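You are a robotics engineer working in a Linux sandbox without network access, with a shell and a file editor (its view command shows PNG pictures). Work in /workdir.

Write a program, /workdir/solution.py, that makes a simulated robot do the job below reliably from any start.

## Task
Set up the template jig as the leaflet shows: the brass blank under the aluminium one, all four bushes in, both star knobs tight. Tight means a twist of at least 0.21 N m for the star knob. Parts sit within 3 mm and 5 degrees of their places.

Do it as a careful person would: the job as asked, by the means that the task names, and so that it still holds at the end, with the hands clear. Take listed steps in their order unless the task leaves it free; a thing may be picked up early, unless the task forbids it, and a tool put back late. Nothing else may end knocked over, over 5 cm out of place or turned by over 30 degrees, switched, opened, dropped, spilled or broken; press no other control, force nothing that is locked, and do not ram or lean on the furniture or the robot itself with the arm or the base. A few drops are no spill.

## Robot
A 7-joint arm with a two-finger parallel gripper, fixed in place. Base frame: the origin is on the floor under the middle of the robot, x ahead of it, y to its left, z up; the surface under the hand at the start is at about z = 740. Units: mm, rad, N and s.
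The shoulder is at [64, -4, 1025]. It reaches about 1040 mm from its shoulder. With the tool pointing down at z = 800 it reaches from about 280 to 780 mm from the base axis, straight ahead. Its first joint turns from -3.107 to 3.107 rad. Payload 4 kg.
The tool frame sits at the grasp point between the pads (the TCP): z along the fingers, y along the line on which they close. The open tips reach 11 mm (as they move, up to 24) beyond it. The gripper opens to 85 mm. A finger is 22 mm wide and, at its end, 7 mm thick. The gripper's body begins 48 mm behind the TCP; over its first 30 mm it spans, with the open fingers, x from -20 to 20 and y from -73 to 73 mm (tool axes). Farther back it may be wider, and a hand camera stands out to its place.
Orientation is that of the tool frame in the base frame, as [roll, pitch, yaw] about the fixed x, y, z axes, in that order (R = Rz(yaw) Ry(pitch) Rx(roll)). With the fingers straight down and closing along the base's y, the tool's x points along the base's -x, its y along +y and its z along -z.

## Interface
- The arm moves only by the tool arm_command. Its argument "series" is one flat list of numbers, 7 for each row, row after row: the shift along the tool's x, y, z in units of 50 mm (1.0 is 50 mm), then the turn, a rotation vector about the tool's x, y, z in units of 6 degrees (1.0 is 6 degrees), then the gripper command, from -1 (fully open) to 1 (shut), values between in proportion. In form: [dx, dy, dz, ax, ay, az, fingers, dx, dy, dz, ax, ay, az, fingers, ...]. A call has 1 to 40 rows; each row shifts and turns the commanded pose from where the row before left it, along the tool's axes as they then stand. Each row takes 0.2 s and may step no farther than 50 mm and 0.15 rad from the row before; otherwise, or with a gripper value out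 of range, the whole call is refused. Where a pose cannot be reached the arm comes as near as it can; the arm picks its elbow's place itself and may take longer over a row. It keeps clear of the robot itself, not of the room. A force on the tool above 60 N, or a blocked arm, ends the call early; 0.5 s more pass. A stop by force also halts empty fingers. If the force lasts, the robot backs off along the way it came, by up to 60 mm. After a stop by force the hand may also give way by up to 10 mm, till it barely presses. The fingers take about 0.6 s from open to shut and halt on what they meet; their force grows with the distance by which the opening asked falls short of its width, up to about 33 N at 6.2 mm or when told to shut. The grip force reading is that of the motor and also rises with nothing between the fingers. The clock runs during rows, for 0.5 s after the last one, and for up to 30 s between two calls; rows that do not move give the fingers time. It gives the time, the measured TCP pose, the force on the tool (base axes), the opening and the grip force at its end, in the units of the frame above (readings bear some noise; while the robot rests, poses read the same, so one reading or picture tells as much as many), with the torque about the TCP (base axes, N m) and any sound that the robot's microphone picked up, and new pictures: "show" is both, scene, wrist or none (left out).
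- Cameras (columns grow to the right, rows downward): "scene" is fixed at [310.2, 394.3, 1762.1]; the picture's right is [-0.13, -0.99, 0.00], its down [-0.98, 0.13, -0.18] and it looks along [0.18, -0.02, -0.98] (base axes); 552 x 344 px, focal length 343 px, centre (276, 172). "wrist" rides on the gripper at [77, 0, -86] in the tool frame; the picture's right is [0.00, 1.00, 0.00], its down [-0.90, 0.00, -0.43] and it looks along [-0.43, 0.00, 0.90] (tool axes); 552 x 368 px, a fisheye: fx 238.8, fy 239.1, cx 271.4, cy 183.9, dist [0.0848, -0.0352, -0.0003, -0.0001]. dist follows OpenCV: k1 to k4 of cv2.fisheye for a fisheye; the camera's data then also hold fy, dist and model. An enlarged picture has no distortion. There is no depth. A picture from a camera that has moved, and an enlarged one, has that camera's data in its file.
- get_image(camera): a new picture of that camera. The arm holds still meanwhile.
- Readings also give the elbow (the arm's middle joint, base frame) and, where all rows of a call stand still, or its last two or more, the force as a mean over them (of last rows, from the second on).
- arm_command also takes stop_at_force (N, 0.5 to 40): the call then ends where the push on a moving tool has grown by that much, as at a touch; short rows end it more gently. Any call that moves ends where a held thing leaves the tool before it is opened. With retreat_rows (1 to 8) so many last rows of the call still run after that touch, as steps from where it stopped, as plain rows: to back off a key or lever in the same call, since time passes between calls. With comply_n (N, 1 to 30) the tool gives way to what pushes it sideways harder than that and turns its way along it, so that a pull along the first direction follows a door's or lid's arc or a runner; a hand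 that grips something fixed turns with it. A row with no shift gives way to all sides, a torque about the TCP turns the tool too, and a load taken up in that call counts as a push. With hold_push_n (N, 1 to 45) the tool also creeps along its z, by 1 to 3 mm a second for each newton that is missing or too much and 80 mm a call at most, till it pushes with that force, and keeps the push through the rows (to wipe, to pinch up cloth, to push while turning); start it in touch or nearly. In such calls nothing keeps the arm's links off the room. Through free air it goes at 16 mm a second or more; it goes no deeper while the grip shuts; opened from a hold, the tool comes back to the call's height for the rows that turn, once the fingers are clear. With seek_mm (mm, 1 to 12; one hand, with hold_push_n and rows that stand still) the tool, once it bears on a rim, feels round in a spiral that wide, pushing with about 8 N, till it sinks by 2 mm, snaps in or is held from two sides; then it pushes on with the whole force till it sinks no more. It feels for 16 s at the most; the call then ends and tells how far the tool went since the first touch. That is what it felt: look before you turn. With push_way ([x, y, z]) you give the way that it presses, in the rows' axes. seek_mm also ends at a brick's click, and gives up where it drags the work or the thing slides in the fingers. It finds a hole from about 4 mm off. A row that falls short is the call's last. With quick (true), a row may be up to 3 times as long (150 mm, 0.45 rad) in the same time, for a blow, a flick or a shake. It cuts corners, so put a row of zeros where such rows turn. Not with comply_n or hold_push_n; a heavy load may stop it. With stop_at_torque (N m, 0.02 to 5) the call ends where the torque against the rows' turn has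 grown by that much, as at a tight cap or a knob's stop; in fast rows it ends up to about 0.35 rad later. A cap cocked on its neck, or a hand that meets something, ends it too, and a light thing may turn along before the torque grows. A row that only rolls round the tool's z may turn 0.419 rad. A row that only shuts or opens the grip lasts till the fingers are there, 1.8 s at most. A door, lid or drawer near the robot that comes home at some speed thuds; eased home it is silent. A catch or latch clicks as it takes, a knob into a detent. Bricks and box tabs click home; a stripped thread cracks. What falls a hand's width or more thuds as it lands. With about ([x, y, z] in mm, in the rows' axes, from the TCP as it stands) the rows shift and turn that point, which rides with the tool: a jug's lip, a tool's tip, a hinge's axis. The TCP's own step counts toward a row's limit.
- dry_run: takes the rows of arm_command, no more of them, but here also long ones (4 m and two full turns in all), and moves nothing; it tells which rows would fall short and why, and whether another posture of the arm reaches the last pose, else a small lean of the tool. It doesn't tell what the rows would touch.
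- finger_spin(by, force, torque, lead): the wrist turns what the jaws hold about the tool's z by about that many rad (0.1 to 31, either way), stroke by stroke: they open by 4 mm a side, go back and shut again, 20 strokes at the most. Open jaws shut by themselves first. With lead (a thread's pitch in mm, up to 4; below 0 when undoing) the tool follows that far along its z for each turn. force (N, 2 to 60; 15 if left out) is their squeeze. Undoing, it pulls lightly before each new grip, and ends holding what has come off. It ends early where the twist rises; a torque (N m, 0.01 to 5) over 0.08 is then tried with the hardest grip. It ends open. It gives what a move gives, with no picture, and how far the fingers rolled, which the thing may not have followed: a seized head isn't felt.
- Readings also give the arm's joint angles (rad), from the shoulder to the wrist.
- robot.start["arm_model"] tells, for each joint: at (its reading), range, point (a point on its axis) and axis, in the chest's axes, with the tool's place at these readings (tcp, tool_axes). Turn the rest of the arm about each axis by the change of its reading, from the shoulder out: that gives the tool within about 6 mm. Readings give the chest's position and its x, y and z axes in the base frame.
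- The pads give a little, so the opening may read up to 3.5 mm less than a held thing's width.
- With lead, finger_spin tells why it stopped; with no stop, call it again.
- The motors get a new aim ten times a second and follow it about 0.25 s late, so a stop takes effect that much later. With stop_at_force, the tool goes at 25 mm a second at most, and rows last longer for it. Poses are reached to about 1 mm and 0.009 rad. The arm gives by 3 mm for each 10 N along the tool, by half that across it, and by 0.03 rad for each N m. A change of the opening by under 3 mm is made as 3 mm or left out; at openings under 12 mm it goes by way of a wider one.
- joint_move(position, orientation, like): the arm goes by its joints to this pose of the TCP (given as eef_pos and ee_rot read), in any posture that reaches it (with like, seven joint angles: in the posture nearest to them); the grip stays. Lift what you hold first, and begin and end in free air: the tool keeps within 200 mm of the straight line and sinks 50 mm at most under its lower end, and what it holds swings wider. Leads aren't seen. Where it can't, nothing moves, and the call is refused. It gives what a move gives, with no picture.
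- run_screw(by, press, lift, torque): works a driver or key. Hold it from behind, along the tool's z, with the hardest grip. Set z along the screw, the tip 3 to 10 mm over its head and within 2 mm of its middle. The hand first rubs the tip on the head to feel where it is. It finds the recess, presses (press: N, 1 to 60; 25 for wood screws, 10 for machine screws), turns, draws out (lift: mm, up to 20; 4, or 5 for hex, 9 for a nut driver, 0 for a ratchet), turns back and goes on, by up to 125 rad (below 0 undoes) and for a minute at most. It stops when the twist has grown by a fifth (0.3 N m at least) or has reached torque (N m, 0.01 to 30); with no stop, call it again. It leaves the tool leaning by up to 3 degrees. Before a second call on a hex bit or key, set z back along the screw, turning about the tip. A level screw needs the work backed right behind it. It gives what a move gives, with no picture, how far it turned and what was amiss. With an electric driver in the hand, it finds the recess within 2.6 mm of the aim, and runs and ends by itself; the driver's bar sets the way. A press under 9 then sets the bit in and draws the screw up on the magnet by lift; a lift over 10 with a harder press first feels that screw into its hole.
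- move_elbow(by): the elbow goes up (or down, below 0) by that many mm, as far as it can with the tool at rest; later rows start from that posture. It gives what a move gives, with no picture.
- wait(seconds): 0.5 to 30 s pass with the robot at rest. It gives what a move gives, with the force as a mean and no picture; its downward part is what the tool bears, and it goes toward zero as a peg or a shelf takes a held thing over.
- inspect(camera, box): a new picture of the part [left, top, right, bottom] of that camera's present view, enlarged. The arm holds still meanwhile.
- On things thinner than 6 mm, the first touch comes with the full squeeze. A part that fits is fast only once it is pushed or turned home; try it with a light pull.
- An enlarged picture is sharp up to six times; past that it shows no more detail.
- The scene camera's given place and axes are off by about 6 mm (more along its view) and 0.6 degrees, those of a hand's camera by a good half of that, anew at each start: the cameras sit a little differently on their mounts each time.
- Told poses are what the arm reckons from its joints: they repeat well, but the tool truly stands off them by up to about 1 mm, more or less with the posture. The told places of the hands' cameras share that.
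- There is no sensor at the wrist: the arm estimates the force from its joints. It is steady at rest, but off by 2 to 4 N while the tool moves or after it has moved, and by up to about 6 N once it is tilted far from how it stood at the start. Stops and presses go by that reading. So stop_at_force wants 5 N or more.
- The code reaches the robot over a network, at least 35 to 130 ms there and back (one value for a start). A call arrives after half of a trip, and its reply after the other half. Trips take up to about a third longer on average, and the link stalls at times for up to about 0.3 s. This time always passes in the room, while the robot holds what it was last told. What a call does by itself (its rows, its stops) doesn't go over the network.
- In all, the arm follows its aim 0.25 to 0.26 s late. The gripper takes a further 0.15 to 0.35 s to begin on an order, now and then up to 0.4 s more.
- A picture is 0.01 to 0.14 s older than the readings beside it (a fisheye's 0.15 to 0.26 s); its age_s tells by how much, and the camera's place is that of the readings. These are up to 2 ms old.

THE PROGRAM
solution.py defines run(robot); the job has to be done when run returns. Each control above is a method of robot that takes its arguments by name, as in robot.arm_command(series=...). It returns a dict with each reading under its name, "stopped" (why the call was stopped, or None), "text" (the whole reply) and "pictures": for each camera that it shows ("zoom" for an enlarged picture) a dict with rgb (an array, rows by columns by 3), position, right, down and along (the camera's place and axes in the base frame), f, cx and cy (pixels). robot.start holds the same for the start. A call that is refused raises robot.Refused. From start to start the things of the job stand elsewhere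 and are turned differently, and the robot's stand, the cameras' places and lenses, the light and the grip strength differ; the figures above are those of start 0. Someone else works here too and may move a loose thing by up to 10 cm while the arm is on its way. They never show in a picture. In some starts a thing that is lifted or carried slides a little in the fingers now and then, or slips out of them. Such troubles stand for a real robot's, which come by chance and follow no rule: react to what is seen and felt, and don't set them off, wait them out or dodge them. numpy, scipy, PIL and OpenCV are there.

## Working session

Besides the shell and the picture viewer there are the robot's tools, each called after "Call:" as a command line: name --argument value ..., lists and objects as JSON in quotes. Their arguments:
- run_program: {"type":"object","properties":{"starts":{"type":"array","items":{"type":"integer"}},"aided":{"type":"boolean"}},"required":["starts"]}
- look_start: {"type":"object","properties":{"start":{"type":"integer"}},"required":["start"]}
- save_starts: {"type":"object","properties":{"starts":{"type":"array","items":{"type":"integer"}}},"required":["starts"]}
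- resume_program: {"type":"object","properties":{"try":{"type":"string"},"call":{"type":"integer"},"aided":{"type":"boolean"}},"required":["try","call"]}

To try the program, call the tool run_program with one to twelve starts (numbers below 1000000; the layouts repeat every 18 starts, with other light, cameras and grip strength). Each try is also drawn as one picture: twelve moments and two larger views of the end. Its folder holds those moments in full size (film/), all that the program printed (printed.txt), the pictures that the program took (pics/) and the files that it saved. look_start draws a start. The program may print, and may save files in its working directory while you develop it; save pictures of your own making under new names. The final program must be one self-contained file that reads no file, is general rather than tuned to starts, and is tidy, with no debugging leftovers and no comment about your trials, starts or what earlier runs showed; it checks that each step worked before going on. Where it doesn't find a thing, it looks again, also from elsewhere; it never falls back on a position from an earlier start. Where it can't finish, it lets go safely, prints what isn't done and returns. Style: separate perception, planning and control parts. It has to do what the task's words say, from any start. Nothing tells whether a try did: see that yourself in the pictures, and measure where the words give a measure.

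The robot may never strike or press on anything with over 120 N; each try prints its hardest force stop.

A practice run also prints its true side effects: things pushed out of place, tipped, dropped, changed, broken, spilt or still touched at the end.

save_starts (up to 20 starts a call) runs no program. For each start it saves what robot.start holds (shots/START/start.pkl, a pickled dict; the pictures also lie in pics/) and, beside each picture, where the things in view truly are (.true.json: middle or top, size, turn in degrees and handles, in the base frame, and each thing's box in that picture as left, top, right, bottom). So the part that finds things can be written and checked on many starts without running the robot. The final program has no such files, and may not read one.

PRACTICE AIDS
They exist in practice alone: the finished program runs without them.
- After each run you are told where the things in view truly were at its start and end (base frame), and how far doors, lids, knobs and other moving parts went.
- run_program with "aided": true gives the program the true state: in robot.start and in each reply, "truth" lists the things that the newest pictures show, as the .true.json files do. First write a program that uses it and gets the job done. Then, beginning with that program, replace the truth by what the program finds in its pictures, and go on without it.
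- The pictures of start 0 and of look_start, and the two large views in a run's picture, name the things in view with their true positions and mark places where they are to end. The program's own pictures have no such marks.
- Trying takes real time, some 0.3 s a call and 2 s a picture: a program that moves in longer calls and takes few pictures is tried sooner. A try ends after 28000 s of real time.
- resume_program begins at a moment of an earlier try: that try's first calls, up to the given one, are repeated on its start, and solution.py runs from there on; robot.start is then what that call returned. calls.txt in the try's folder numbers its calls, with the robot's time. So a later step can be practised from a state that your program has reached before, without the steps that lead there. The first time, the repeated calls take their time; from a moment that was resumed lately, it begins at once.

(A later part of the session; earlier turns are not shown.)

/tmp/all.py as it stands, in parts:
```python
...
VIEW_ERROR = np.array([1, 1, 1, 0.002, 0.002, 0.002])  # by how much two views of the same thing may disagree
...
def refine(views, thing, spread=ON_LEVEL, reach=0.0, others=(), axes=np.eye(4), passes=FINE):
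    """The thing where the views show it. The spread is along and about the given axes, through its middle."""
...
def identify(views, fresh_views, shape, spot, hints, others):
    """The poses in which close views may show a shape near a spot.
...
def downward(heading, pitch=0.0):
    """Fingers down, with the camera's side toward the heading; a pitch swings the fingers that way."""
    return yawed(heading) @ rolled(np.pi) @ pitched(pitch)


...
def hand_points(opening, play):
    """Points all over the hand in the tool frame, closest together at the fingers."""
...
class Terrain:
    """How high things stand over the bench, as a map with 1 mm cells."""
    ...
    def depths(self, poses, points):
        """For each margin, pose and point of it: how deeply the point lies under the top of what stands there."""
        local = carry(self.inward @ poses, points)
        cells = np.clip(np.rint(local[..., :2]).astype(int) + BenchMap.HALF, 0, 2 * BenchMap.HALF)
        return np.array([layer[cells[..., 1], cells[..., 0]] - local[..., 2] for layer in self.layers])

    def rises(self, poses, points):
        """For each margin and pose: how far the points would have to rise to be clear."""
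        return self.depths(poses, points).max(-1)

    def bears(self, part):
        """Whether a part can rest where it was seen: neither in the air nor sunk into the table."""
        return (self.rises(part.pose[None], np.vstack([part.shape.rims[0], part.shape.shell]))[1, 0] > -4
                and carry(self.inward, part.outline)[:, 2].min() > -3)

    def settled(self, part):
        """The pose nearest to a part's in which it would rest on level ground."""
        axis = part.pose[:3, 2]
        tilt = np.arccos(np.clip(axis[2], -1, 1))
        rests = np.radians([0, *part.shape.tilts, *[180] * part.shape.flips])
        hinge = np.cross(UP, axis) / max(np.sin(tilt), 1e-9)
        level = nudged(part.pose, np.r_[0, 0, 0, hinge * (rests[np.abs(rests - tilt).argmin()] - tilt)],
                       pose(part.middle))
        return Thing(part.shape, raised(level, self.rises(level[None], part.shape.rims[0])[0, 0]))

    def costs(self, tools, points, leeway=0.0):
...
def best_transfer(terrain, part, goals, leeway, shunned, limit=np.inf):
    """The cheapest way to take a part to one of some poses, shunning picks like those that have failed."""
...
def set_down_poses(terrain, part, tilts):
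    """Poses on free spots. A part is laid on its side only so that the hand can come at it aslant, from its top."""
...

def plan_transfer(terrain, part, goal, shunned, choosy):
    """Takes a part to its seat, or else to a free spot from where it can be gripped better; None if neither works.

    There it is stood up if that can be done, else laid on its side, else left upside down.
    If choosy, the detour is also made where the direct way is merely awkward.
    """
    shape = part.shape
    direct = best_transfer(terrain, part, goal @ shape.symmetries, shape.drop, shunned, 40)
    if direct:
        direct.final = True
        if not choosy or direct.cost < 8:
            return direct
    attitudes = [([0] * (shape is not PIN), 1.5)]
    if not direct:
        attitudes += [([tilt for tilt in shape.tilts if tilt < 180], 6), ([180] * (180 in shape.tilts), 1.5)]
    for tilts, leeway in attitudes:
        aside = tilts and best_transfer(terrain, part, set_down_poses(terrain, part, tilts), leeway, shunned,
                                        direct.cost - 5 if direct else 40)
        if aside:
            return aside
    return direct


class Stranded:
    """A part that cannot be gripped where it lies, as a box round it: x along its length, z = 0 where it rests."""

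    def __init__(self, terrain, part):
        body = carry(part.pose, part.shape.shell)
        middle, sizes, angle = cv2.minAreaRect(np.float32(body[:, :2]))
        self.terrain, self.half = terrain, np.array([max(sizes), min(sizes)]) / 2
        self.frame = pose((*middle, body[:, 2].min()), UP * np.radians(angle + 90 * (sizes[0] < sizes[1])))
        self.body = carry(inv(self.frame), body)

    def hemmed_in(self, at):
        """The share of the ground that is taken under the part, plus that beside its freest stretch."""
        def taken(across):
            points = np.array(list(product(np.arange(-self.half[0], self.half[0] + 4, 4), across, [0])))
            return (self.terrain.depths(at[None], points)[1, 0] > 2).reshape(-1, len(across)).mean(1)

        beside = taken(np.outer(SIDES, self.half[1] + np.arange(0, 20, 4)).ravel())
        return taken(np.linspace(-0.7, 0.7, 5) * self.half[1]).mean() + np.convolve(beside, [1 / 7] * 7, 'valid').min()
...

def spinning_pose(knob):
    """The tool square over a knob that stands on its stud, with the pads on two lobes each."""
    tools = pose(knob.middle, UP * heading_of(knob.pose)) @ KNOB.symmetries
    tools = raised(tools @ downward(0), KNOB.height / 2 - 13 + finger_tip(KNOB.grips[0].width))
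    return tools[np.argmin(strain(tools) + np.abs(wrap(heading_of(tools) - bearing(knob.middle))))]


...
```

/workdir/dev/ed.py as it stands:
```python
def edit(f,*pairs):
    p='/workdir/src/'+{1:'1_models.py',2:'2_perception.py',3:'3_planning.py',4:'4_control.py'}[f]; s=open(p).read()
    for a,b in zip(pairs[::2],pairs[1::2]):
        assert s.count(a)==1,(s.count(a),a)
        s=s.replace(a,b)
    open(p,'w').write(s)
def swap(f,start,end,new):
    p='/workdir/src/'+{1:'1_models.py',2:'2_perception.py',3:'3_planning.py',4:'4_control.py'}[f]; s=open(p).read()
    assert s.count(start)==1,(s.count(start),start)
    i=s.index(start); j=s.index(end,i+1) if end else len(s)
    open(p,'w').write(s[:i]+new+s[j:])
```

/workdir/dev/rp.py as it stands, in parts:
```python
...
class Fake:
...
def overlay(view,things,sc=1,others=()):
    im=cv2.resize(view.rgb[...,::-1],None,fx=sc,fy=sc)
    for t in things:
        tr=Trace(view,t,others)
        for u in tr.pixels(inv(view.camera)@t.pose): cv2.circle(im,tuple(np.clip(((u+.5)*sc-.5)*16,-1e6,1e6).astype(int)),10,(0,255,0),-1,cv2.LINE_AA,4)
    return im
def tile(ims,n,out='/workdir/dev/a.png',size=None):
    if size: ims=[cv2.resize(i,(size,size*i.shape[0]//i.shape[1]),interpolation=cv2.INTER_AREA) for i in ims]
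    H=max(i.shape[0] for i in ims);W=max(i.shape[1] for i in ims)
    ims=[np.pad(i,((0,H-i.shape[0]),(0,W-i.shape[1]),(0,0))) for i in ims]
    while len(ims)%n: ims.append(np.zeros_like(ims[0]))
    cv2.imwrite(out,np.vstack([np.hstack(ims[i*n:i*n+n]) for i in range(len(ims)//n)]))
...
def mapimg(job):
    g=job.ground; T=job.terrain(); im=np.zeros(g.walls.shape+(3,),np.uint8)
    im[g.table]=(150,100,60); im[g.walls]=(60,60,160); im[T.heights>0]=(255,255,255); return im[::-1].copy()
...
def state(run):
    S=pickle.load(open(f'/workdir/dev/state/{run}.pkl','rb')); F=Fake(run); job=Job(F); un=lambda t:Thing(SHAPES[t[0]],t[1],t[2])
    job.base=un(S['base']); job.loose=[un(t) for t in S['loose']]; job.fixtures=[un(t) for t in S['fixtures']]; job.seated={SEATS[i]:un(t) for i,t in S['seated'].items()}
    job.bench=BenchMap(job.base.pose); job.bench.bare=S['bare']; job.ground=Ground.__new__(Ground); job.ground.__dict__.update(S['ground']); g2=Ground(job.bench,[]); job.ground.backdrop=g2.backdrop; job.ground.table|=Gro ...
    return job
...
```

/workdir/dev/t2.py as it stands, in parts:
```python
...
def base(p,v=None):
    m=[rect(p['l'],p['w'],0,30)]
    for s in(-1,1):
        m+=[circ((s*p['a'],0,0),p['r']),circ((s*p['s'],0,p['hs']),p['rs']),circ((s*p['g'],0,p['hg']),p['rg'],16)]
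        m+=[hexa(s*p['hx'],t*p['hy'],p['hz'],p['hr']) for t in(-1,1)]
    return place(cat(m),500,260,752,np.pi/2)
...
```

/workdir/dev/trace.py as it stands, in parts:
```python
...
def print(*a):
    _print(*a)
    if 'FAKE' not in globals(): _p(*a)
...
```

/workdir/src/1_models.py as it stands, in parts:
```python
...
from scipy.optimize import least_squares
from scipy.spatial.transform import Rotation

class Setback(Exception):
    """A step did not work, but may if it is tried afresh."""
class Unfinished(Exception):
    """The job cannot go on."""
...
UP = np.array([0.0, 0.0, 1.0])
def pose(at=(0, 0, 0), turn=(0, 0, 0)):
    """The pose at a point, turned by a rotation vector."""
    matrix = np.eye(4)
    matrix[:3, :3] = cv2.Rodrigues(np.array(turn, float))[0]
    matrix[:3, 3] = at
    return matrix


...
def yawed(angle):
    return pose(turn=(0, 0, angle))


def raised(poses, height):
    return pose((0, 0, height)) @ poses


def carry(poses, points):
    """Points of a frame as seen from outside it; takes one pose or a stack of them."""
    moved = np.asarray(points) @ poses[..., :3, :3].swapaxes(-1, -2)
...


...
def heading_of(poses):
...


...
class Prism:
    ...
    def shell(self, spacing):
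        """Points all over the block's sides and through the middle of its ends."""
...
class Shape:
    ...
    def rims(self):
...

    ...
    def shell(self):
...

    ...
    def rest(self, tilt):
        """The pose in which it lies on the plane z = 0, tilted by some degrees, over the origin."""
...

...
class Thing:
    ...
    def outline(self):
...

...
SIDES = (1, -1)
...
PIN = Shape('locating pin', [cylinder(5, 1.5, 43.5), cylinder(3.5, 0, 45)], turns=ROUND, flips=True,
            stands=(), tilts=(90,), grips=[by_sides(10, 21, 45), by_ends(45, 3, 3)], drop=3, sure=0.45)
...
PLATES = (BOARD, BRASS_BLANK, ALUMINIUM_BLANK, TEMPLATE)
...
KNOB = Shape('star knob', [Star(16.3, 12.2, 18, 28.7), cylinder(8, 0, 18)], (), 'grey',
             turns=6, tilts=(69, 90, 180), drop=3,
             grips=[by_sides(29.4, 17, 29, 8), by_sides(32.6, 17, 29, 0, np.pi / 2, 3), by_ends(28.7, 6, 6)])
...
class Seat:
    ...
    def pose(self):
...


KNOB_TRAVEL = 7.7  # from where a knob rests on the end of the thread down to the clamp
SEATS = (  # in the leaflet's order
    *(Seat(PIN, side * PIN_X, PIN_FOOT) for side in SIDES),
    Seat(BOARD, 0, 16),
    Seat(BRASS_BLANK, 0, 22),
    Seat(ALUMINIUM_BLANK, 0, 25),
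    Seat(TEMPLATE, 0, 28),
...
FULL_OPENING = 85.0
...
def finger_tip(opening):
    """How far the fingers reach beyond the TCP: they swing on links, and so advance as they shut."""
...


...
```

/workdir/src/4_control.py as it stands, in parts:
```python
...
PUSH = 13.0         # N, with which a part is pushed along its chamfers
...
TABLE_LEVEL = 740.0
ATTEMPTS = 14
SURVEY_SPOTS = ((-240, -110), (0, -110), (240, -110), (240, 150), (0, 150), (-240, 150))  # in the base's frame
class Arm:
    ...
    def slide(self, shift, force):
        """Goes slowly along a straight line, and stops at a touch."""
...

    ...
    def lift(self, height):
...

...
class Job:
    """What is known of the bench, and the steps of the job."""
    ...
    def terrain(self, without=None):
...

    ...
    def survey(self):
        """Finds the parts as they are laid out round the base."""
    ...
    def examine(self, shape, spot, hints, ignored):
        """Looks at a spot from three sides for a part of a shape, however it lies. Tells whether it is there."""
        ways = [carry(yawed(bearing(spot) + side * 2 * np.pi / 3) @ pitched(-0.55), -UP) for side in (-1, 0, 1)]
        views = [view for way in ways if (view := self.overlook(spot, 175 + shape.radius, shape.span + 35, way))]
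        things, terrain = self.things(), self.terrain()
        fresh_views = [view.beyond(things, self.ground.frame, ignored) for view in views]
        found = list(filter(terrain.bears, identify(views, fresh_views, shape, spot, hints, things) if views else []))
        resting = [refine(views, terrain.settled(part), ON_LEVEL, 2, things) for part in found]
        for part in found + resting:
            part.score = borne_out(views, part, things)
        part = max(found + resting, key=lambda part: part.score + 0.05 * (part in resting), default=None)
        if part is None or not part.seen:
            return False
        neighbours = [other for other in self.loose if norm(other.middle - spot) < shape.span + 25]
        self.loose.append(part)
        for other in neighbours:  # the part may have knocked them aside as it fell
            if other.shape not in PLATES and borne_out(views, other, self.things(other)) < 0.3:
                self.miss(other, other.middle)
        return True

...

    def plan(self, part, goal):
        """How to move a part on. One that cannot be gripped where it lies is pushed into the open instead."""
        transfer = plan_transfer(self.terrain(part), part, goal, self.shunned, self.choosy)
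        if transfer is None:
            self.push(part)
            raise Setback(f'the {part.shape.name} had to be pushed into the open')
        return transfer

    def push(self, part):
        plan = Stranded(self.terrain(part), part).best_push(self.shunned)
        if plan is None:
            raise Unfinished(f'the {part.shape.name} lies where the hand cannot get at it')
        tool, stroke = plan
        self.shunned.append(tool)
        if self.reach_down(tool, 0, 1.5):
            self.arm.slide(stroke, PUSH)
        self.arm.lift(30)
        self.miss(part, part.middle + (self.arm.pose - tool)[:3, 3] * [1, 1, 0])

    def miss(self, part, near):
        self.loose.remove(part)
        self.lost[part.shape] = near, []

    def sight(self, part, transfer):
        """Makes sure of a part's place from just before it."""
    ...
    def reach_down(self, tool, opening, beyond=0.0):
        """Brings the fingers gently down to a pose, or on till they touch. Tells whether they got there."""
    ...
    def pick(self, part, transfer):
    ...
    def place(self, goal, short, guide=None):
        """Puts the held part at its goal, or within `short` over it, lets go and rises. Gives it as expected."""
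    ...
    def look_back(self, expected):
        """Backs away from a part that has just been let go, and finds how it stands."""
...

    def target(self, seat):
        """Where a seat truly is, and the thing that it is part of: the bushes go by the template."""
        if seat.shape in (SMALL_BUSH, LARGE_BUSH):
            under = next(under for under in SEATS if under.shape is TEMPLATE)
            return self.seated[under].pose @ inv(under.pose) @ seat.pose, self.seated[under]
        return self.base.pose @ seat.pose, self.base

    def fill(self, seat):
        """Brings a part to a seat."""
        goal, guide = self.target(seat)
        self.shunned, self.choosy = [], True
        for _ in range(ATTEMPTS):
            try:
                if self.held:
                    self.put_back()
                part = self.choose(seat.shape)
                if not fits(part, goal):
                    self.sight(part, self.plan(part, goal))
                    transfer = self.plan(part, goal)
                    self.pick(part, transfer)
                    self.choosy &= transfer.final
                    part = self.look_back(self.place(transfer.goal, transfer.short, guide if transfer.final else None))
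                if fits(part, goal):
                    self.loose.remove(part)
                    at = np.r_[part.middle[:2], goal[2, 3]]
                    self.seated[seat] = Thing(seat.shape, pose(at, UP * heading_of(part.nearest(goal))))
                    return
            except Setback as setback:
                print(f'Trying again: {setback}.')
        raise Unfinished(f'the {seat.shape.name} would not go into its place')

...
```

```bash
cd /workdir; cat > /tmp/c.py <<'E'
exec(open('/workdir/dev/rp.py').read())
FAKE=Fake('038_start115'); job=Job(FAKE)
_c=calibrate
def calibrate(v,b):
    global CV,B0; CV=v;B0=b; return _c(v,b)
job.calibrate()
print(job.base.pose[:3,3],job.base.score, job.arm.mount[:3,3])
for v in CV: v.mount=job.arm.mount
for v in CV:
    r=refine([v],job.base,VIEW_ERROR*2,0); print(refine([v],job.base,passes=()).score,r.score,(r.pose-job.base.pose)[:3,3])
tile([overlay(v,[job.base]) for v in CV[:4]],2,size=750)
E
python3 /tmp/c.py; ls runs/038_start115 | head -20; cat shots/7/pics/*scene*.true.json | python3 -c "
import json,sys
for t in json.load(sys.stdin)['things']:
    if 'base' in t['name']: print(t)"
```

```text
[ 259.51 -502.16  740.66] 0.5528816149949856 [ 77.43   0.57 -91.7 ]
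0.5779306099738558 0.6810128315475389 [-0.04  0.24 -0.54]
0.6274189471738653 0.6738779786613629 [-0.22 -0.08 -0.29]
0.5533563164317841 0.691576589119514 [0.09 0.22 0.32]
0.33064079831471616 0.6605765524101145 [ 0.72 -0.34  1.58]
0.6538128883876095 0.6848171142210824 [ 0.16 -0.15  0.04]
0.4403924693913253 0.6459135283911939 [-0.86  0.03 -0.61]
calls.txt
film
film.png
log.pkl
pics
printed.txt
solution.py
trace.txt
```

View /workdir/dev/a.png

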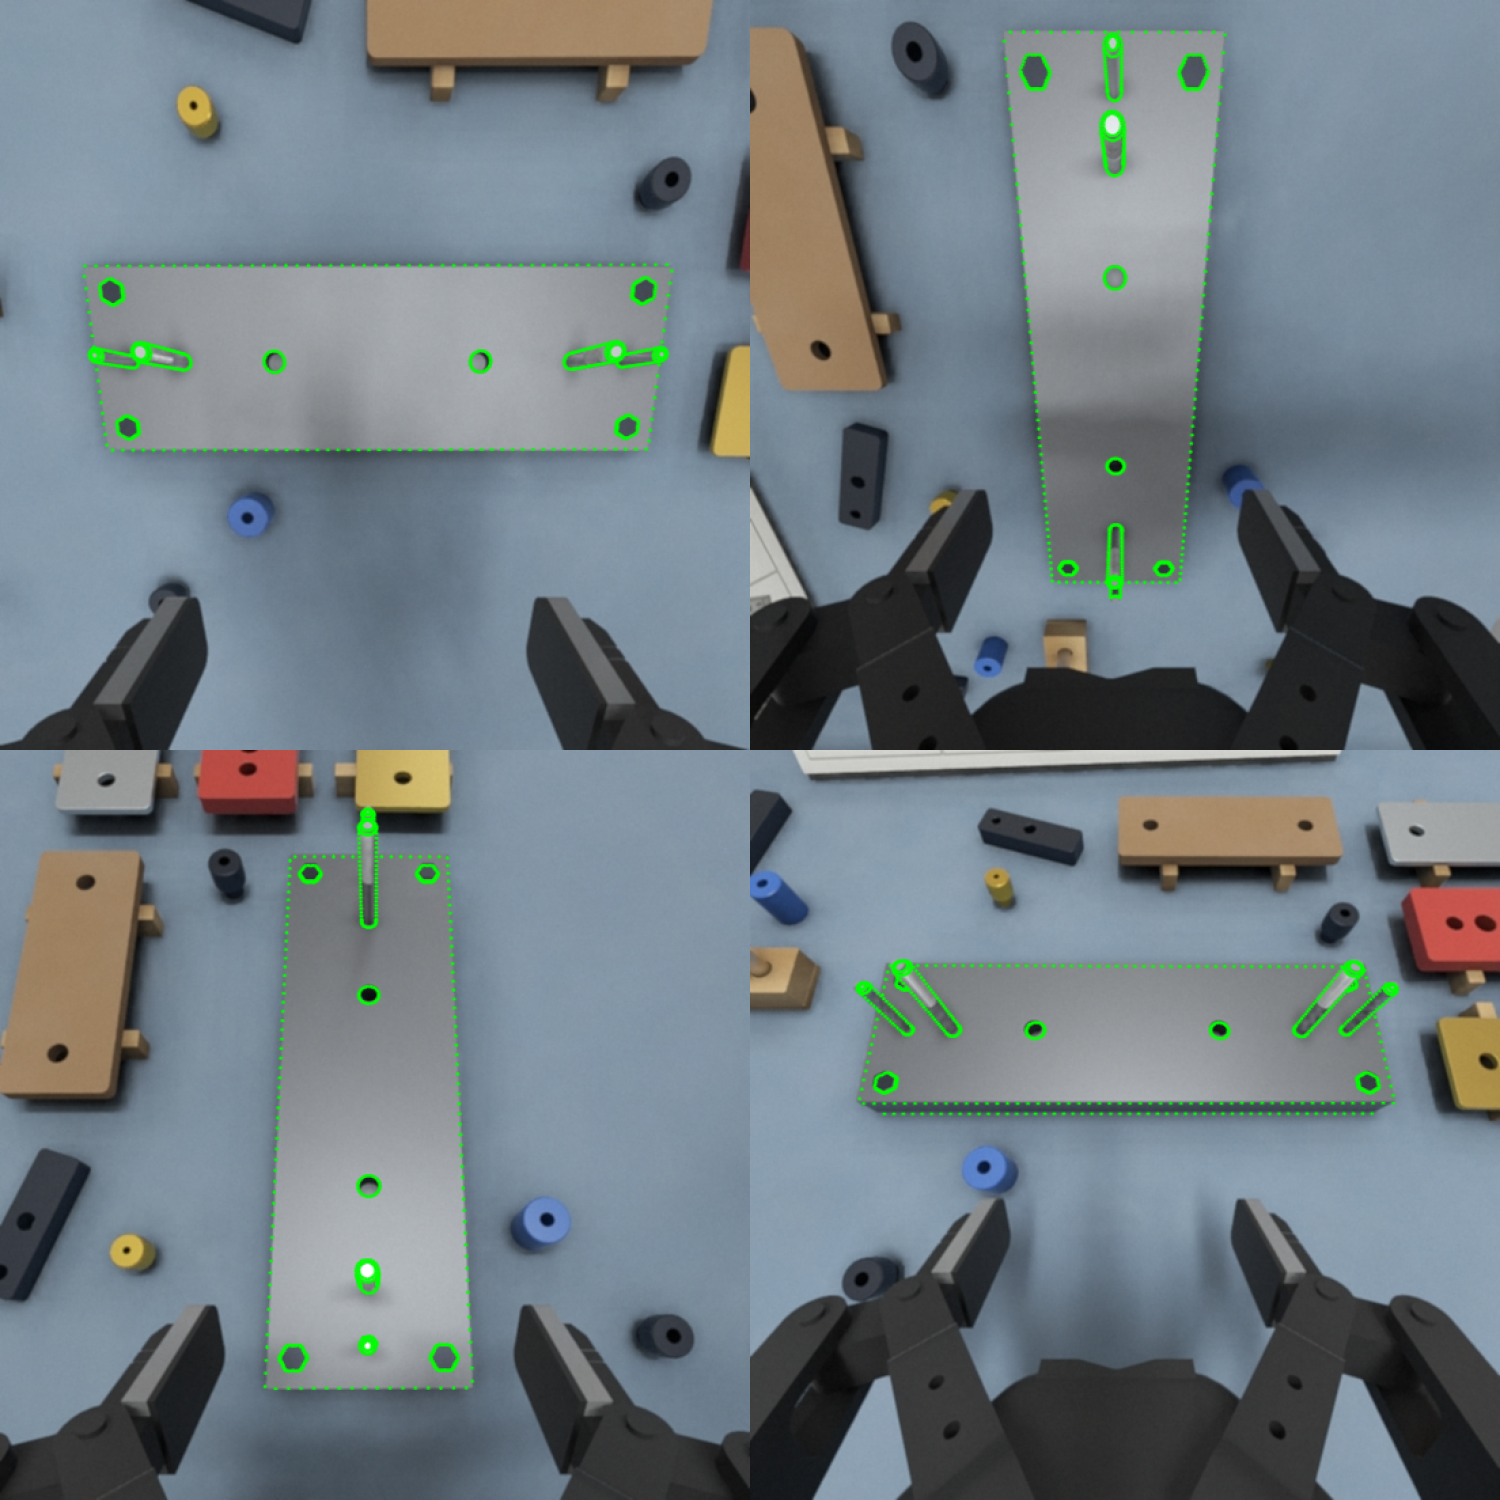

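```bash
cd /workdir; nproc; free -g | head -2; python3 - <<'E'
exec(open('dev/ed.py').read())
edit(3,"""        return Thing(part.shape, raised(level, self.rises(level[None], part.shape.rims[0])[0, 0]))
""","""        heights = carry(level, part.shape.rims[0])[:, 2]
        sunk = self.depths(level[None], part.shape.rims[0][heights < heights.min() + 1])[0, 0]
        return Thing(part.shape, raised(level, sunk[sunk < 6].max(initial=-6)))
""","carry(self.inward, part.outline)[:, 2].min() > -3)","carry(self.inward, part.outline)[:, 2].min() > -4)")
edit(4,"""        found = list(filter(terrain.bears, identify(views, fresh_views, shape, spot, hints, things) if views else []))
""","""        found = identify(views, fresh_views, shape, spot, hints, things) if views else []
""","""        part = max(found + resting, key=lambda part: part.score + 0.05 * (part in resting), default=None)
""","""        part = max(filter(terrain.bears, found + resting), key=lambda part: part.score + 0.05 * (part in resting),
                   default=None)
""")
E
cat > dev/st0.py <<'E'
# state just after the survey.  usage: run
import sys
exec(open('/workdir/dev/rp.py').read())
FAKE=Fake(sys.argv[1]); job=Job(FAKE); job.calibrate(); job.survey()
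pk=lambda t:(t.shape.name,t.pose,t.score)
S=dict(base=pk(job.base),loose=[pk(t) for t in job.loose],fixtures=[pk(t) for t in job.fixtures],seated={},bare=job.bench.bare,ground=dict(job.ground.__dict__),mount=job.arm.mount,i=FAKE.i)
pickle.dump(S,open(f'/workdir/dev/state/{sys.argv[1]}.0.pkl','wb')); print(sys.argv[1],len(job.loose),len(job.fixtures))
E
sed -i "s|F=Fake(run); job=Job(F)|F=Fake(run.split('.')[0]); job=Job(F)|" dev/rp.py
ls runs | grep -E '^03[58]' | tr '\n' ' '; for n in 112 113 114 115 116 118 119 120 121 128 129; do echo 038_start$n; done | OMP_NUM_THREADS=1 xargs -P $(nproc) -n1 python3 dev/st0.py 2>&1 | tail -15
```

```text
2
               total        used        free      shared  buff/cache   available
Mem:               3           0           3           0           0           3
035_start100 035_start101 035_start102 035_start103 035_start104 035_start105 035_start106 035_start107 035_start108 035_start109 035_start110 035_start111 038_start112 038_start113 038_start114 038_start115 038_start116 038_start117 038_start118 038_start119 038_start120 038_start121 038_start128 038_start129 038_start112 16 6
038_start113 16 6
038_start114 16 6
038_start115 16 6
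038_start116 16 6
038_start118 16 6
038_start119 16 6
038_start120 16 6
038_start121 16 6
038_start128 16 6
038_start129 16 6
```

```bash
cd /workdir; cat > /tmp/m.py <<'E'
exec(open('/workdir/dev/rp.py').read())
ims=[]
for n in (112,113,114,115,116,118):
    j=state(f'038_start{n}.0'); ims.append(mapimg(j)[640-330:640+270,640-450:640+450])
tile(ims,2,size=750)
E
python3 /tmp/m.py; grep -h "slipped\|DROP\|examine.*tilt" runs/03[58]_*/trace.txt | cut -c1-130 | head -70
```

```text
#81 Trying again: the brass blank slipped out of the fingers.
#83 Trying again: the brass blank slipped out of the fingers.
#97   examine brass blank [ 131. -460.  750.] h0 -> [ 124.73 -463.82  758.26] 0.82 tilt 1.0
#132 Trying again: the drill template slipped out of the fingers.
#138   examine drill template [   4. -572.  756.] h1 -> [   4.58 -572.11  755.81] 0.82 tilt 0.0
#160   examine small bush [ 157. -446.  750.] h0 -> [ 156.89 -447.59  749.15] 0.79 tilt 0.4
#247   examine star knob [ 219. -591.  750.] h0 -> [ 220.49 -584.8   754.35] 0.68 tilt 0.0
#217   examine heel spacer [418. 564. 750.] h0 -> [418.38 562.77 749.89] 0.82 tilt 0.0
#113 Trying again: the drill template slipped out of the fingers.
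#119   examine drill template [   5. -573.  756.] h1 -> [   4.83 -574.37  756.29] 0.83 tilt 0.0
#243   examine star knob [451. 507. 750.] h0 -> [451.04 505.88 755.06] 0.75 tilt 180.0
#139   examine small bush [644. 400. 749.] h1 -> [644.15 400.17 748.56] 0.79 tilt 0.0
#174 Trying again: the large bush slipped out of the fingers.
#180   examine large bush [418. 397. 749.] h1 -> [407.98 398.05 749.93] 0.72 tilt 90.0
#265 Trying again: the strap clamp slipped out of the fingers.
#279   examine strap clamp [595. 174. 745.] h1 -> [594.34 174.86 745.22] 0.81 tilt 0.0
#217 Trying again: the strap clamp slipped out of the fingers.
#223   examine strap clamp [ 278. -583.  745.] h1 -> [ 296.84 -575.77  751.39] 0.75 tilt 89.9
#243   examine strap clamp [ 494. -285.  751.] h1 -> [ 494.49 -285.31  751.82] 0.82 tilt 90.0
#106 Trying again: the aluminium blank slipped out of the fingers.
#120   examine aluminium blank [ 246. -563.  751.] h0 -> [ 254.02 -554.03  755.03] 0.77 tilt 27.0
#132   examine aluminium blank [ 255. -562.  751.] h0 -> [ 253.83 -561.67  751.54] 0.79 tilt 20.5
#145   examine aluminium blank [ 281. -575.  742.] h1 -> [ 280.95 -575.31  741.  ] 0.90 tilt 0.7
#273 Trying again: the star knob slipped out of the fingers.
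#281   examine star knob [ 556. -602.  754.] h1 -> [ 555.35 -601.77  753.42] 0.86 tilt 0.0
#38 Trying again: the locating pin slipped out of the fingers.
#52   examine locating pin [445. 213. 749.] h0 -> [444.58 213.58 744.02] 0.47 tilt 89.0
#64   examine locating pin [450. 214. 749.] h0 -> [451.91 213.02 744.16] 0.54 tilt 89.4
#85 Trying again: the brass blank slipped out of the fingers.
#91   examine brass blank [486. -46. 753.] h1 -> [486.41 -45.56 753.66] 0.89 tilt 0.0
#113 Trying again: the aluminium blank slipped out of the fingers.
#121   examine aluminium blank [579.  98. 750.] h0 -> [580.    82.01 756.99] 0.91 tilt 5.4
#243   examine strap clamp [599.  95. 745.] h1 -> [598.63  94.94 745.28] 0.73 tilt 0.1
#150 Trying again: the large bush slipped out of the fingers.
#156   examine large bush [367. 130. 748.] h1 -> [365.76 129.76 748.95] 0.84 tilt 0.0
#236 Trying again: the strap clamp slipped out of the fingers.
#251   examine strap clamp [468. 394. 744.] h1 -> [467.53 394.56 745.55] 0.81 tilt 0.0
#258 Trying again: the strap clamp slipped out of the fingers.
#264   examine strap clamp [468. 395. 745.] h1 -> [466.91 398.94 744.52] 0.81 tilt 0.1
#270 Trying again: the strap clamp slipped out of the fingers.
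#276   examine strap clamp [467. 399. 745.] h1 -> [467.51 399.16 745.37] 0.79 tilt 0.0
#132 Trying again: the small bush slipped out of the fingers.
#146   examine small bush [ 267. -531.  748.] h1 -> [ 267.47 -533.64  749.04] 0.71 tilt 180.0
#153 Trying again: the small bush slipped out of the fingers.
#161   examine small bush [ 347. -442.  749.] h0 -> [ 347.74 -440.14  764.59] 0.71 tilt 180.0
```

View /workdir/dev/a.png

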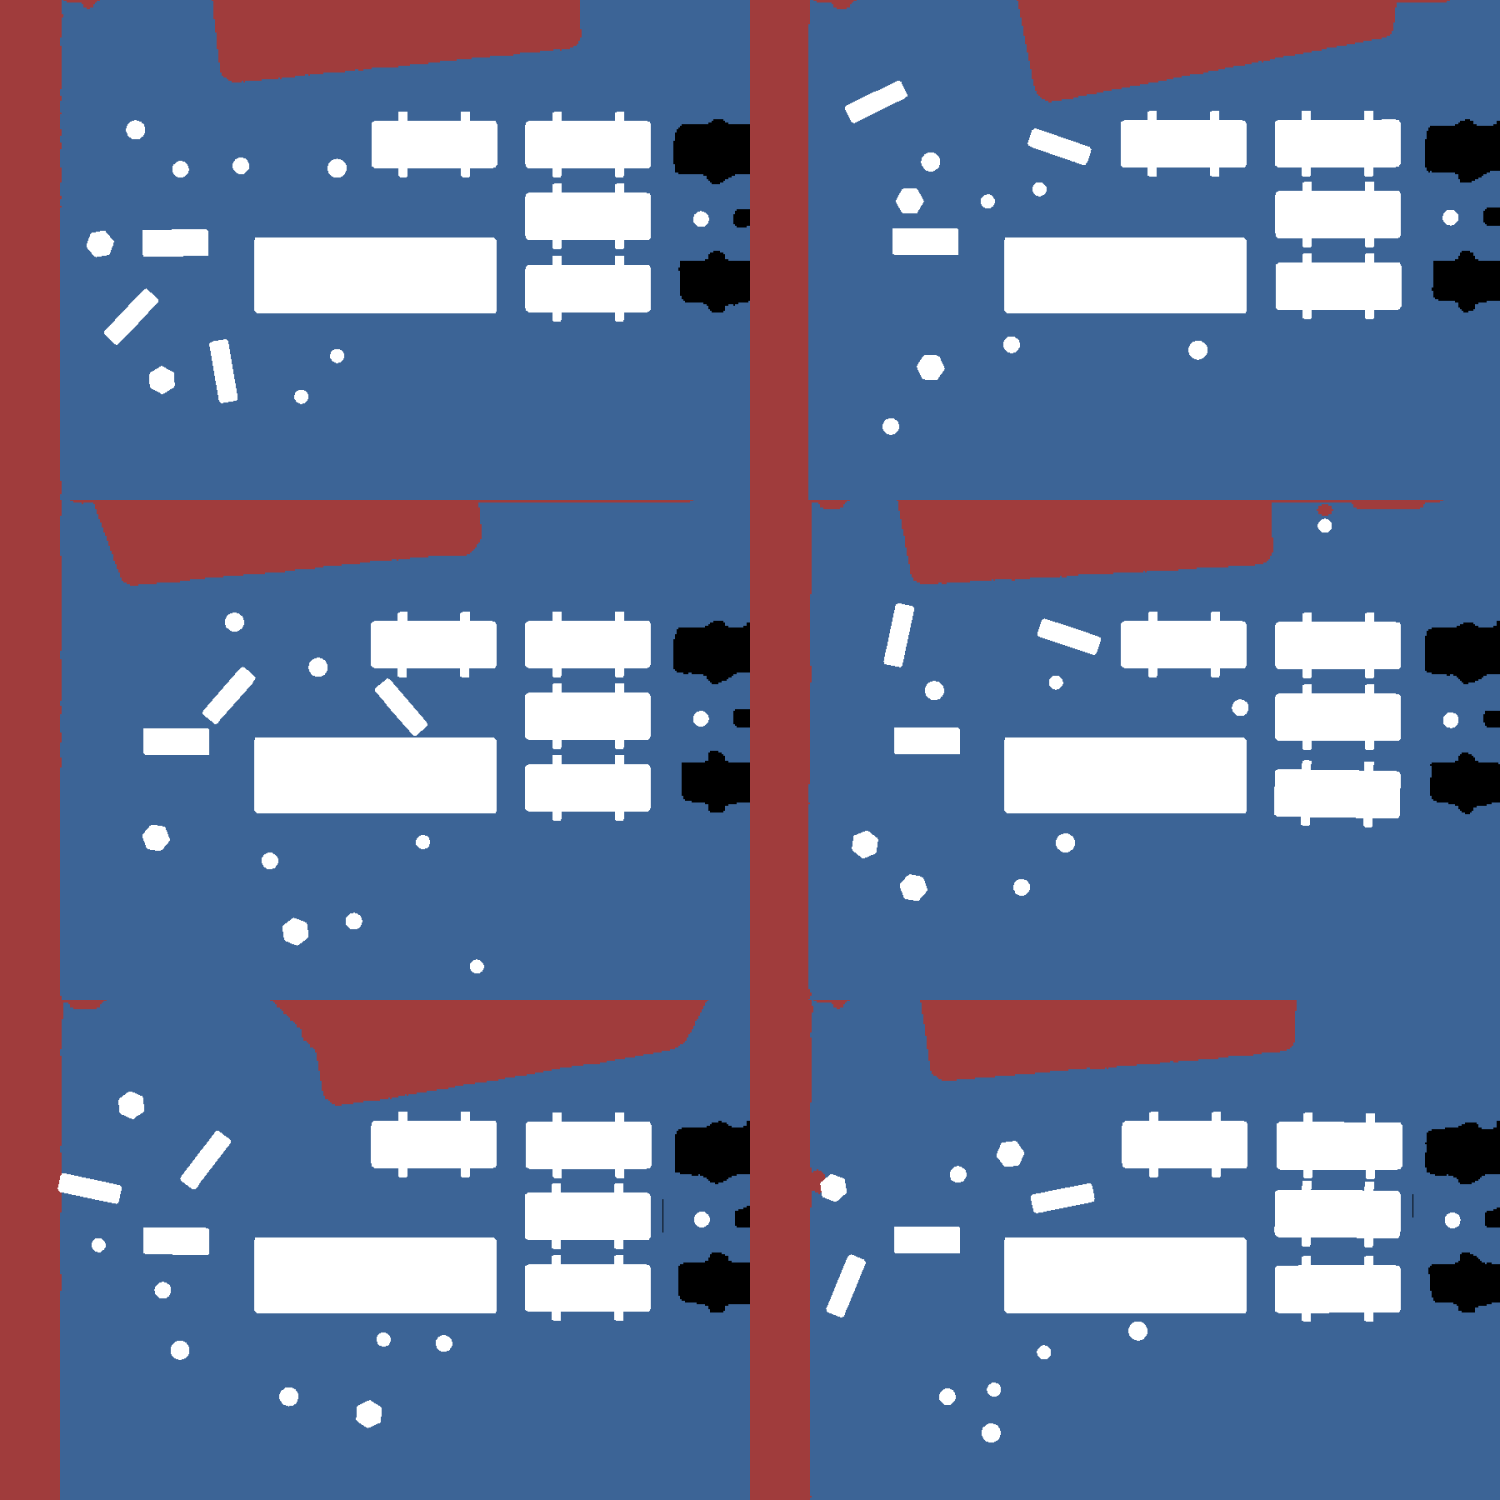

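```bash
cd /workdir; python3 - <<'E'
exec(open('dev/ed.py').read())
swap(3,"def plan_transfer(","def spinning_pose(",'''def plan_transfer(terrain, part, goal, shunned, choosy):
    """Takes a part to its goal, if it has one, or else to a free spot; None if neither works.

    There it is stood up if that can be done, else laid on its side, else left upside down, to be gripped anew.
    If choosy, the detour is also made where the direct way is merely awkward.
    """
    shape = part.shape
    direct = None if goal is None else best_transfer(terrain, part, goal @ shape.symmetries, shape.drop, shunned, 40)
    if direct:
        direct.final = True
        if not choosy or direct.cost < 8:
            return direct
    attitudes = [([0] * (shape is not PIN), 1.5)]
    if not direct:
        attitudes += [([tilt for tilt in shape.tilts if tilt < 180], 6), ([180] * (180 in shape.tilts), 1.5)]
    for tilts, leeway in attitudes:
        aside = tilts and best_transfer(terrain, part, set_down_poses(terrain, part, tilts), leeway, shunned,
                                        direct.cost - 5 if direct else 40)
        if aside:
            return aside
    return direct


@dataclass
class Push:
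    tool: np.ndarray  # beside the part
    opening: int
    stroke: np.ndarray
    cost: float


@lru_cache(maxsize=None)
def pushing_hands(opening):
    """Tool poses that have one finger's tip, or both if they are shut, on z = 0 and just short of x = 0."""
    tools = []
    for side, quarter in product(SIDES if opening else [0], range(4)):
        tool = downward(quarter * np.pi / 2) @ pose((0, side * (opening + 7) / 2, -finger_tip(opening)))
        points = carry(tool, hand_points(opening, 0))
        finger = points[norm(points, axis=1) < 25]
        spare = finger[finger[:, 2] < 1, 1].max() - 3
        tools += [pose((-finger[:, 0].max() - 4, aside, 0)) @ tool for aside in ([0, spare, -spare] if spare > 2 else [0])]
    return np.array(tools)


class Stranded:
    """A part that cannot be gripped where it lies, as a box round it: x along its length, z = 0 where it rests."""
    STROKES = (15, 30, 50, 75, 110)

    def __init__(self, terrain, part):
        body = np.vstack([part.outline, carry(part.pose, part.shape.shell)])
        middle, sizes, angle = cv2.minAreaRect(np.float32(body[:, :2]))
        self.terrain, self.itself = terrain, Terrain(terrain.ground, [part])
        self.half = np.array([max(sizes), min(sizes)]) / 2
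        frame = pose((*middle, body[:, 2].min()), UP * np.radians(angle + 90 * (sizes[0] < sizes[1])))
        self.body = carry(inv(frame), body)
        self.frame = raised(frame, max(terrain.ground.frame[2, 3] - frame[2, 3], 0))

    def hemmed_in(self, at):
        """The share of the ground that is taken under the part, plus that where the fingers would find most room."""
        def taken(frame, reach, across):
            points = np.stack(np.meshgrid(np.arange(-reach, reach + 4, 4), across, 0), -1).reshape(-1, 3)
            return (self.terrain.depths(frame[None], points)[:, 0] > 2).reshape(3 * len(across), -1).mean(0)

        beside = [np.convolve(taken(frame, along + 8, np.outer(SIDES, across + np.arange(0, 20, 4)).ravel()),
                              [1 / 6] * 6, 'valid').min()
                  for frame, (along, across) in ((at, self.half), (at @ yawed(np.pi / 2), self.half[::-1]))
                  if 2 * across < FULL_OPENING - 8]
        return taken(at, self.half[0], np.linspace(-0.7, 0.7, 5) * self.half[1]).mean() + min(beside, default=1)

    def outcome(self, contact, length):
        """How badly it lies once it has been pushed along. It swings freely, or as it is forced to."""
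        lever, stroke, forced = contact[:3, 3] * [1, 1, 0], contact[:3, 0] * length, np.linspace(-0.4, 0.4, 17)
        swing = np.cross(lever, stroke)[2] / (lever @ lever + self.half @ self.half / 3.5)
        ends = np.array([self.frame @ pose(lever + stroke, UP * turn) @ pose(-lever) for turn in swing + forced])
        core = self.body[::3] * np.r_[1 - 2.5 / self.half, 1]
        jams = 60 * np.sqrt(np.mean(self.terrain.depths(ends, core)[0] > 2, axis=1)) + 2 * np.abs(forced)
        self.end = ends[jams.argmin()]
        return jams.min() + 40 * self.hemmed_in(ends[jams.argmin()]) + abs(swing) + length / 100

    def contacts(self):
        """Frames on top of its outline, all round, with x pointing inward."""
        square = heading_of(inv(self.frame) @ self.terrain.ground.frame)
        for heading in (*np.arange(16) * np.pi / 8, *(square + np.arange(4) * np.pi / 2)):
            along, across, height = carry(yawed(-heading), self.body).T
            for aside in np.arange(-(across.max() // 7), across.max() / 7) * 7:
                in_path = np.abs(across - aside) < 4
                if in_path.any():
                    rear = along[in_path].min()
                    yield yawed(heading) @ pose((rear, aside, height[in_path & (along < rear + 3)].max()))

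    def pushes(self, contact, length):
        """The ways in which the hand can get behind a contact and make a stroke."""
        top = contact[2, 3]
        start = raised(self.frame @ contact, -top)
        stroke = start[:3, 0] * (length + 4)
        stages = np.array([pose(stroke * share) for share in np.linspace(0, 1, 3 + length // 12)])
        for opening in (0, 50, 84):
            tools, points = start @ pushing_hands(opening), hand_points(opening, 0)
            tools = tools[np.isfinite(self.terrain.costs(tools, points, top - 2)[0])]
            for tool in tools[self.itself.rises(tools, points)[0] < 1]:
                costs, short = self.terrain.costs(stages @ tool, points, top - 2)
                yield Push(raised(tool, short.max()), opening, stroke, costs.max() / 2 + 0.5 * (opening > 0))

    def best_push(self, shunned):
        """The push that best brings it into the open, shunning those that have been tried; None if there is none."""
        best, limit = None, np.inf
        strokes = [(self.outcome(*stroke), stroke) for stroke in product(self.contacts(), self.STROKES)]
        for outcome, stroke in sorted(strokes, key=lambda pair: pair[0]):
            for push in self.pushes(*stroke) if outcome < limit else ():
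                cost = outcome + push.cost + sum(2 * (norm((push.tool - tried)[:2, 3]) < 12) for tried in shunned)
                if cost < limit:
                    best, limit = push, cost
                    self.chosen = stroke
        return best


def crowding(part, others):
    """The small parts that stand so close to a part that they may hinder the fingers, the closest first."""
    gaps = {other: cdist(part.outline[:, :2], other.outline[:, :2]).min() for other in others
            if other is not part and other.shape not in (*PLATES, PIN)}
    return sorted((other for other in gaps if gaps[other] < 25), key=gaps.get)


''')
edit(1,"from scipy.spatial.transform","from scipy.spatial.distance import cdist\nfrom scipy.spatial.transform")
edit(3,"def crowding(part","def bystanders(part")
swap(4,"    def plan(self, part, goal):","    def miss(self",'''    def plan(self, part, goal):
        """How to move a part on. For one that cannot be gripped where it lies, room is made instead."""
        transfer = plan_transfer(self.terrain(part), part, goal, self.shunned, self.choosy)
        if transfer:
            return transfer
        for other in bystanders(part, self.loose):
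            if plan_transfer(self.terrain(other), other, None, self.shunned, False):
                self.move(other, None)
                raise Setback(f'a {other.shape.name} had to be taken out of the way')
        self.push(part)
        raise Setback(f'the {part.shape.name} had to be pushed into the open')

    def push(self, part):
        push = Stranded(self.terrain(part), part).best_push(self.shunned)
        if push is None:
            raise Unfinished(f'the {part.shape.name} lies where the hand cannot get at it')
        self.shunned.append(push.tool)
        if self.reach_down(push.tool, push.opening, 2.3 if part.shape.height < 7 else -0.7):
            self.arm.slide(push.stroke, PUSH)
        self.arm.lift(30)
        self.miss(part, part.middle + (self.arm.pose - push.tool)[:3, 3] * [1, 1, 0])

''')
edit(4,'''    def target(self, seat):''','''    def move(self, part, goal, guide=None):
        """Takes a part to a goal, or to a free spot on the way there. Gives it as it stands afterwards."""
        self.sight(part, self.plan(part, goal))
        transfer = self.plan(part, goal)
        self.pick(part, transfer)
        self.choosy &= transfer.final
        return self.look_back(self.place(transfer.goal, transfer.short, guide if transfer.final else None))

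    def target(self, seat):''','''                    self.sight(part, self.plan(part, goal))
                    transfer = self.plan(part, goal)
                    self.pick(part, transfer)
                    self.choosy &= transfer.final
                    part = self.look_back(self.place(transfer.goal, transfer.short, guide if transfer.final else None))
''','''                    part = self.move(part, goal, guide)
''',"ATTEMPTS = 14","ATTEMPTS = 20")
E
cat > dev/cov.py <<'E'
# offline coverage of the planner for parts lying in awkward places.  usage: seed count [shape-name]
import sys
exec(open('/workdir/dev/rp.py').read())
RUNS=[f'038_start{n}.0' for n in (112,113,114,115,116,118,119,120,121,128,129)]
JOBS={}
def setup(seed,only=None):
    rng=np.random.default_rng(seed); run=RUNS[rng.integers(len(RUNS))]
    if run not in JOBS:
        j=state(run); j.log=None; j.arm.robot=None; JOBS[run]=(j,list(j.loose))
    job,loose=JOBS[run]; job.loose=list(loose); job.seated={}
    ks=[k for k,s in enumerate(SEATS) if not only or only in s.shape.name]; k=ks[rng.integers(len(ks))]
    for s in SEATS[:k+1]:
        p=min((t for t in job.loose if t.shape is s.shape),key=lambda t:norm(t.middle-job.base.middle)); job.loose.remove(p)
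        if s is not SEATS[k]: job.seated[s]=Thing(s.shape,job.base.pose@s.pose@pose(-UP*KNOB_TRAVEL*(s.shape is KNOB)))
    seat=SEATS[k]; shape=seat.shape; T=job.terrain(); goal=job.base.pose@seat.pose
    H=np.maximum(T.heights,job.ground.walls*100)
    def hs(P):
        l=carry(T.inward@P,body); c=np.clip(np.rint(l[:,:2]).astype(int)+640,0,1280); return H[c[:,1],c[:,0]],l
    body=np.vstack([shape.rims[0]]+[pr.shell(3) for pr in shape.prisms]+[[[x,y,z] for x in np.arange(-shape.prisms[0].half[0]*.7,shape.prisms[0].half[0]*.7,3) for y in np.arange(-shape.prisms[0].half[1]*.7,shape.prisms[0].half[1]*.7,3) for z in (0,shape.height)]])
    def ok(P,level):
        h,l=hs(P)
        if (h-l[:,2]>0.3).any(): return False
        low=l[:,2]<level+0.6; sup=l[low&(h>level-0.5),:2]
        if level==0: return True
        if len(sup)<2: return False
        m=carry(T.inward@P,UP*shape.height/2)[:2]
        return cv2.pointPolygonTest(cv2.convexHull(np.float32(sup)),tuple(map(float,m)),True)>-1
    for _ in range(2000):
        tilts=[0]*(shape is not PIN)+list(shape.tilts); tilt=tilts[rng.integers(len(tilts))]
        at=goal[:2,3] if rng.random()<.5 else p.middle[:2]+rng.random()*(goal[:2,3]-p.middle[:2])
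        at=at+rng.normal(0,25,2); yaw=rng.uniform(-np.pi,np.pi)
        if shape in PLATES: yaw=heading_of(goal)+rng.normal(0,.25)
        elif rng.random()<.4: yaw=heading_of(goal)+rng.integers(4)*np.pi/2
        P=pose((*at,job.base.pose[2,3]))@yawed(yaw)@shape.rest(tilt); h,l=hs(P); level=float(h[l[:,2]<0.6].max())
        if level>50: continue
        P=raised(P,level)
        if not ok(P,level): continue
        if rng.random()<.6:
            a=rng.uniform(-np.pi,np.pi); d=pose((np.cos(a),np.sin(a),0))
            for i in range(50):
                if not ok(d@P,level): break
                P=d@P
        return job,Thing(shape,P,0.8),goal,k
def solve(job,part,goal):
    steps=[]; job.loose.append(part); shunned=[]
    for _ in range(7):
        t=plan_transfer(job.terrain(part),part,goal,[],False)
        if t: return True,steps+['direct' if t.final else 'aside']
        for o in bystanders(part,job.loose):
            t=plan_transfer(job.terrain(o),o,None,[],False)
            if t: job.loose.remove(o); job.loose.append(Thing(o.shape,t.goal)); steps.append('clear'); break
        else:
            S=Stranded(job.terrain(part),part); p=S.best_push(shunned)
            if p is None: return False,steps+['NOPUSH']
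            shunned.append(p.tool); out=S.outcome(*S.chosen); steps.append(f'push{p.opening}/{S.chosen[1]}/{out:.0f}')
            part.pose=S.end@inv(S.frame)@part.pose
    return False,steps
if __name__=='__main__':
    s0,n=int(sys.argv[1]),int(sys.argv[2])
    for seed in range(s0,s0+n):
        job,part,goal,k=setup(seed,*sys.argv[3:]); at=carry(inv(job.base.pose),part.middle); t0=time.time()
        good,steps=solve(job,part,goal)
        print('ok ' if good else 'BAD',seed,k,part.shape.name,at.round(),round(np.degrees(part.tilt)),*steps,f'{time.time()-t0:.0f}s',flush=True)
E
export OMP_NUM_THREADS=1; (timeout 560 python3 dev/cov.py 0 150 > /tmp/cov0.txt 2>&1 &) ; timeout 560 python3 dev/cov.py 1000 150 > /tmp/cov1.txt 2>&1; sleep 2; cat /tmp/cov[01].txt | wc -l; cat /tmp/cov[01].txt | grep -E "BAD|push|clear|Error|line"
```

```text
232
BAD 28 13 strap clamp [-346.  144.    5.] 0 NOPUSH 47s
```

```bash
cd /workdir; head -40 /tmp/cov1.txt; cat /tmp/cov[01].txt | awk '{print $(NF-1)}' | sort | uniq -c
```

```text
ok  1000 8 large bush [-15.  -4.  55.] 180 aside 4s
ok  1001 9 large bush [-59.  45.  25.] 180 aside 3s
ok  1002 6 small bush [-147.  -62.    9.] 180 aside 4s
ok  1003 3 brass blank [256. -27.  14.] 0 direct 0s
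ok  1004 0 locating pin [37. 44. 21.] 90 direct 2s
ok  1005 1 locating pin [-197.    4.    5.] 90 aside 3s
ok  1006 5 drill template [138. 110.  16.] 0 direct 0s
ok  1007 1 locating pin [-219.   98.    5.] 90 direct 2s
ok  1008 2 backing board [ 32. -35.  19.] 0 direct 0s
ok  1009 0 locating pin [55. 45. 21.] 90 direct 1s
ok  1010 1 locating pin [-72. -45.  21.] 90 direct 1s
ok  1011 4 aluminium blank [193.  84.  22.] 0 direct 1s
ok  1012 4 aluminium blank [257.  42.  21.] 0 direct 0s
ok  1013 12 strap clamp [-30.  98.   5.] 0 direct 2s
ok  1014 6 small bush [-80. -32.  24.] 90 aside 4s
ok  1015 5 drill template [215.  64.  16.] 0 direct 0s
ok  1016 3 brass blank [264. -54.  13.] 0 direct 0s
ok  1017 14 star knob [88. 46. 30.] 0 direct 0s
ok  1018 9 large bush [-11.  -7.  55.] 90 aside 3s
ok  1019 3 brass blank [225. -24.  14.] 0 direct 0s
ok  1020 9 large bush [-23.  14.  45.] 180 aside 4s
ok  1021 5 drill template [299.  36.  16.] 0 direct 0s
ok  1022 0 locating pin [-37.  46.  21.] 90 direct 2s
ok  1023 5 drill template [-1. 29. 32.] 0 direct 0s
ok  1024 5 drill template [237.  91.  16.] 0 direct 0s
ok  1025 13 strap clamp [-244.  -12.   11.] 90 aside 29s
ok  1026 2 backing board [ 27. 140.  15.] 0 direct 0s
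ok  1027 0 locating pin [-91.  10.  21.] 90 direct 2s
ok  1028 13 strap clamp [-196.   78.    5.] 0 direct 2s
ok  1029 13 strap clamp [-279.  198.    5.] 0 direct 5s
ok  1030 3 brass blank [264. -53.  14.] 0 direct 0s
ok  1031 11 heel spacer [-203.   91.   11.] 90 direct 2s
ok  1032 14 star knob [ 36. -71.  15.] 90 direct 2s
ok  1033 13 strap clamp [-157.   49.    5.] 0 direct 1s
ok  1034 15 star knob [-181.  -53.   14.] 0 direct 0s
ok  1035 5 drill template [246.  81.  16.] 0 direct 0s
ok  1036 4 aluminium blank [292. 196.  14.] 0 direct 0s
ok  1037 5 drill template [212.  78.  16.] 0 direct 0s
ok  1038 5 drill template [  6. -24.  32.] 0 direct 0s
ok  1039 13 strap clamp [-244.  -35.   11.] 90 aside 32s
      1 NOPUSH
     73 aside
    158 direct
```

```bash
cd /workdir; python3 - <<'E'
s=open('dev/cov.py').read()
s=s.replace("""        if rng.random()<.6:
            a=rng.uniform(-np.pi,np.pi); d=pose((np.cos(a),np.sin(a),0))
            for i in range(50):
                if not ok(d@P,level): break
                P=d@P
        return job""","""        hit=0
        for _ in range(2):
            a=rng.uniform(-np.pi,np.pi); d=pose((np.cos(a),np.sin(a),0))
            for i in range(40):
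                if not ok(d@P,level):
                    h,l=hs(d@P); hit+=(h-l[:,2]>0.3).any(); break
                P=d@P
        if hit<1+(seed%2): continue
        return job""").replace("for _ in range(2000):","for _ in range(20000):")
open('dev/cov.py','w').write(s)
E
export OMP_NUM_THREADS=1; (timeout 570 python3 dev/cov.py 2000 150 > /tmp/cov0.txt 2>&1 &) ; timeout 570 python3 dev/cov.py 3000 150 > /tmp/cov1.txt 2>&1; sleep 2; cat /tmp/cov[01].txt | wc -l; cat /tmp/cov[01].txt | grep -E "BAD|push|clear|Error|line"
```

```text
172
ok  2019 2 backing board [18. 80.  3.] 0 clear push0/15/0 direct 13s
ok  2020 7 small bush [-103.  -12.   24.] 90 push50/75/4 aside 10s
ok  2032 8 large bush [ 85. -24.  25.] 90 push84/30/0 direct 10s
ok  2044 7 small bush [-95. -14.  24.] 90 push50/15/1 direct 8s
ok  2056 13 strap clamp [-352.   51.   11.] 90 clear aside 76s
ok  2059 4 aluminium blank [85. 77.  2.] 0 push0/15/0 direct 7s
ok  2075 10 heel spacer [94. 15. 27.] 90 push84/15/1 direct 9s
ok  3006 0 locating pin [42. 59.  5.] 90 push0/15/2 aside 14s
ok  3021 3 brass blank [253.  13.  13.] 0 push0/15/0 push0/30/1 direct 13s
ok  3071 8 large bush [14. 40. 25.] 90 push0/75/1 aside 10s
ok  3077 3 brass blank [264.  12.  14.] 0 push0/15/0 direct 7s
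ok  3079 10 heel spacer [87. 17. 27.] 90 push84/30/0 aside 9s
```

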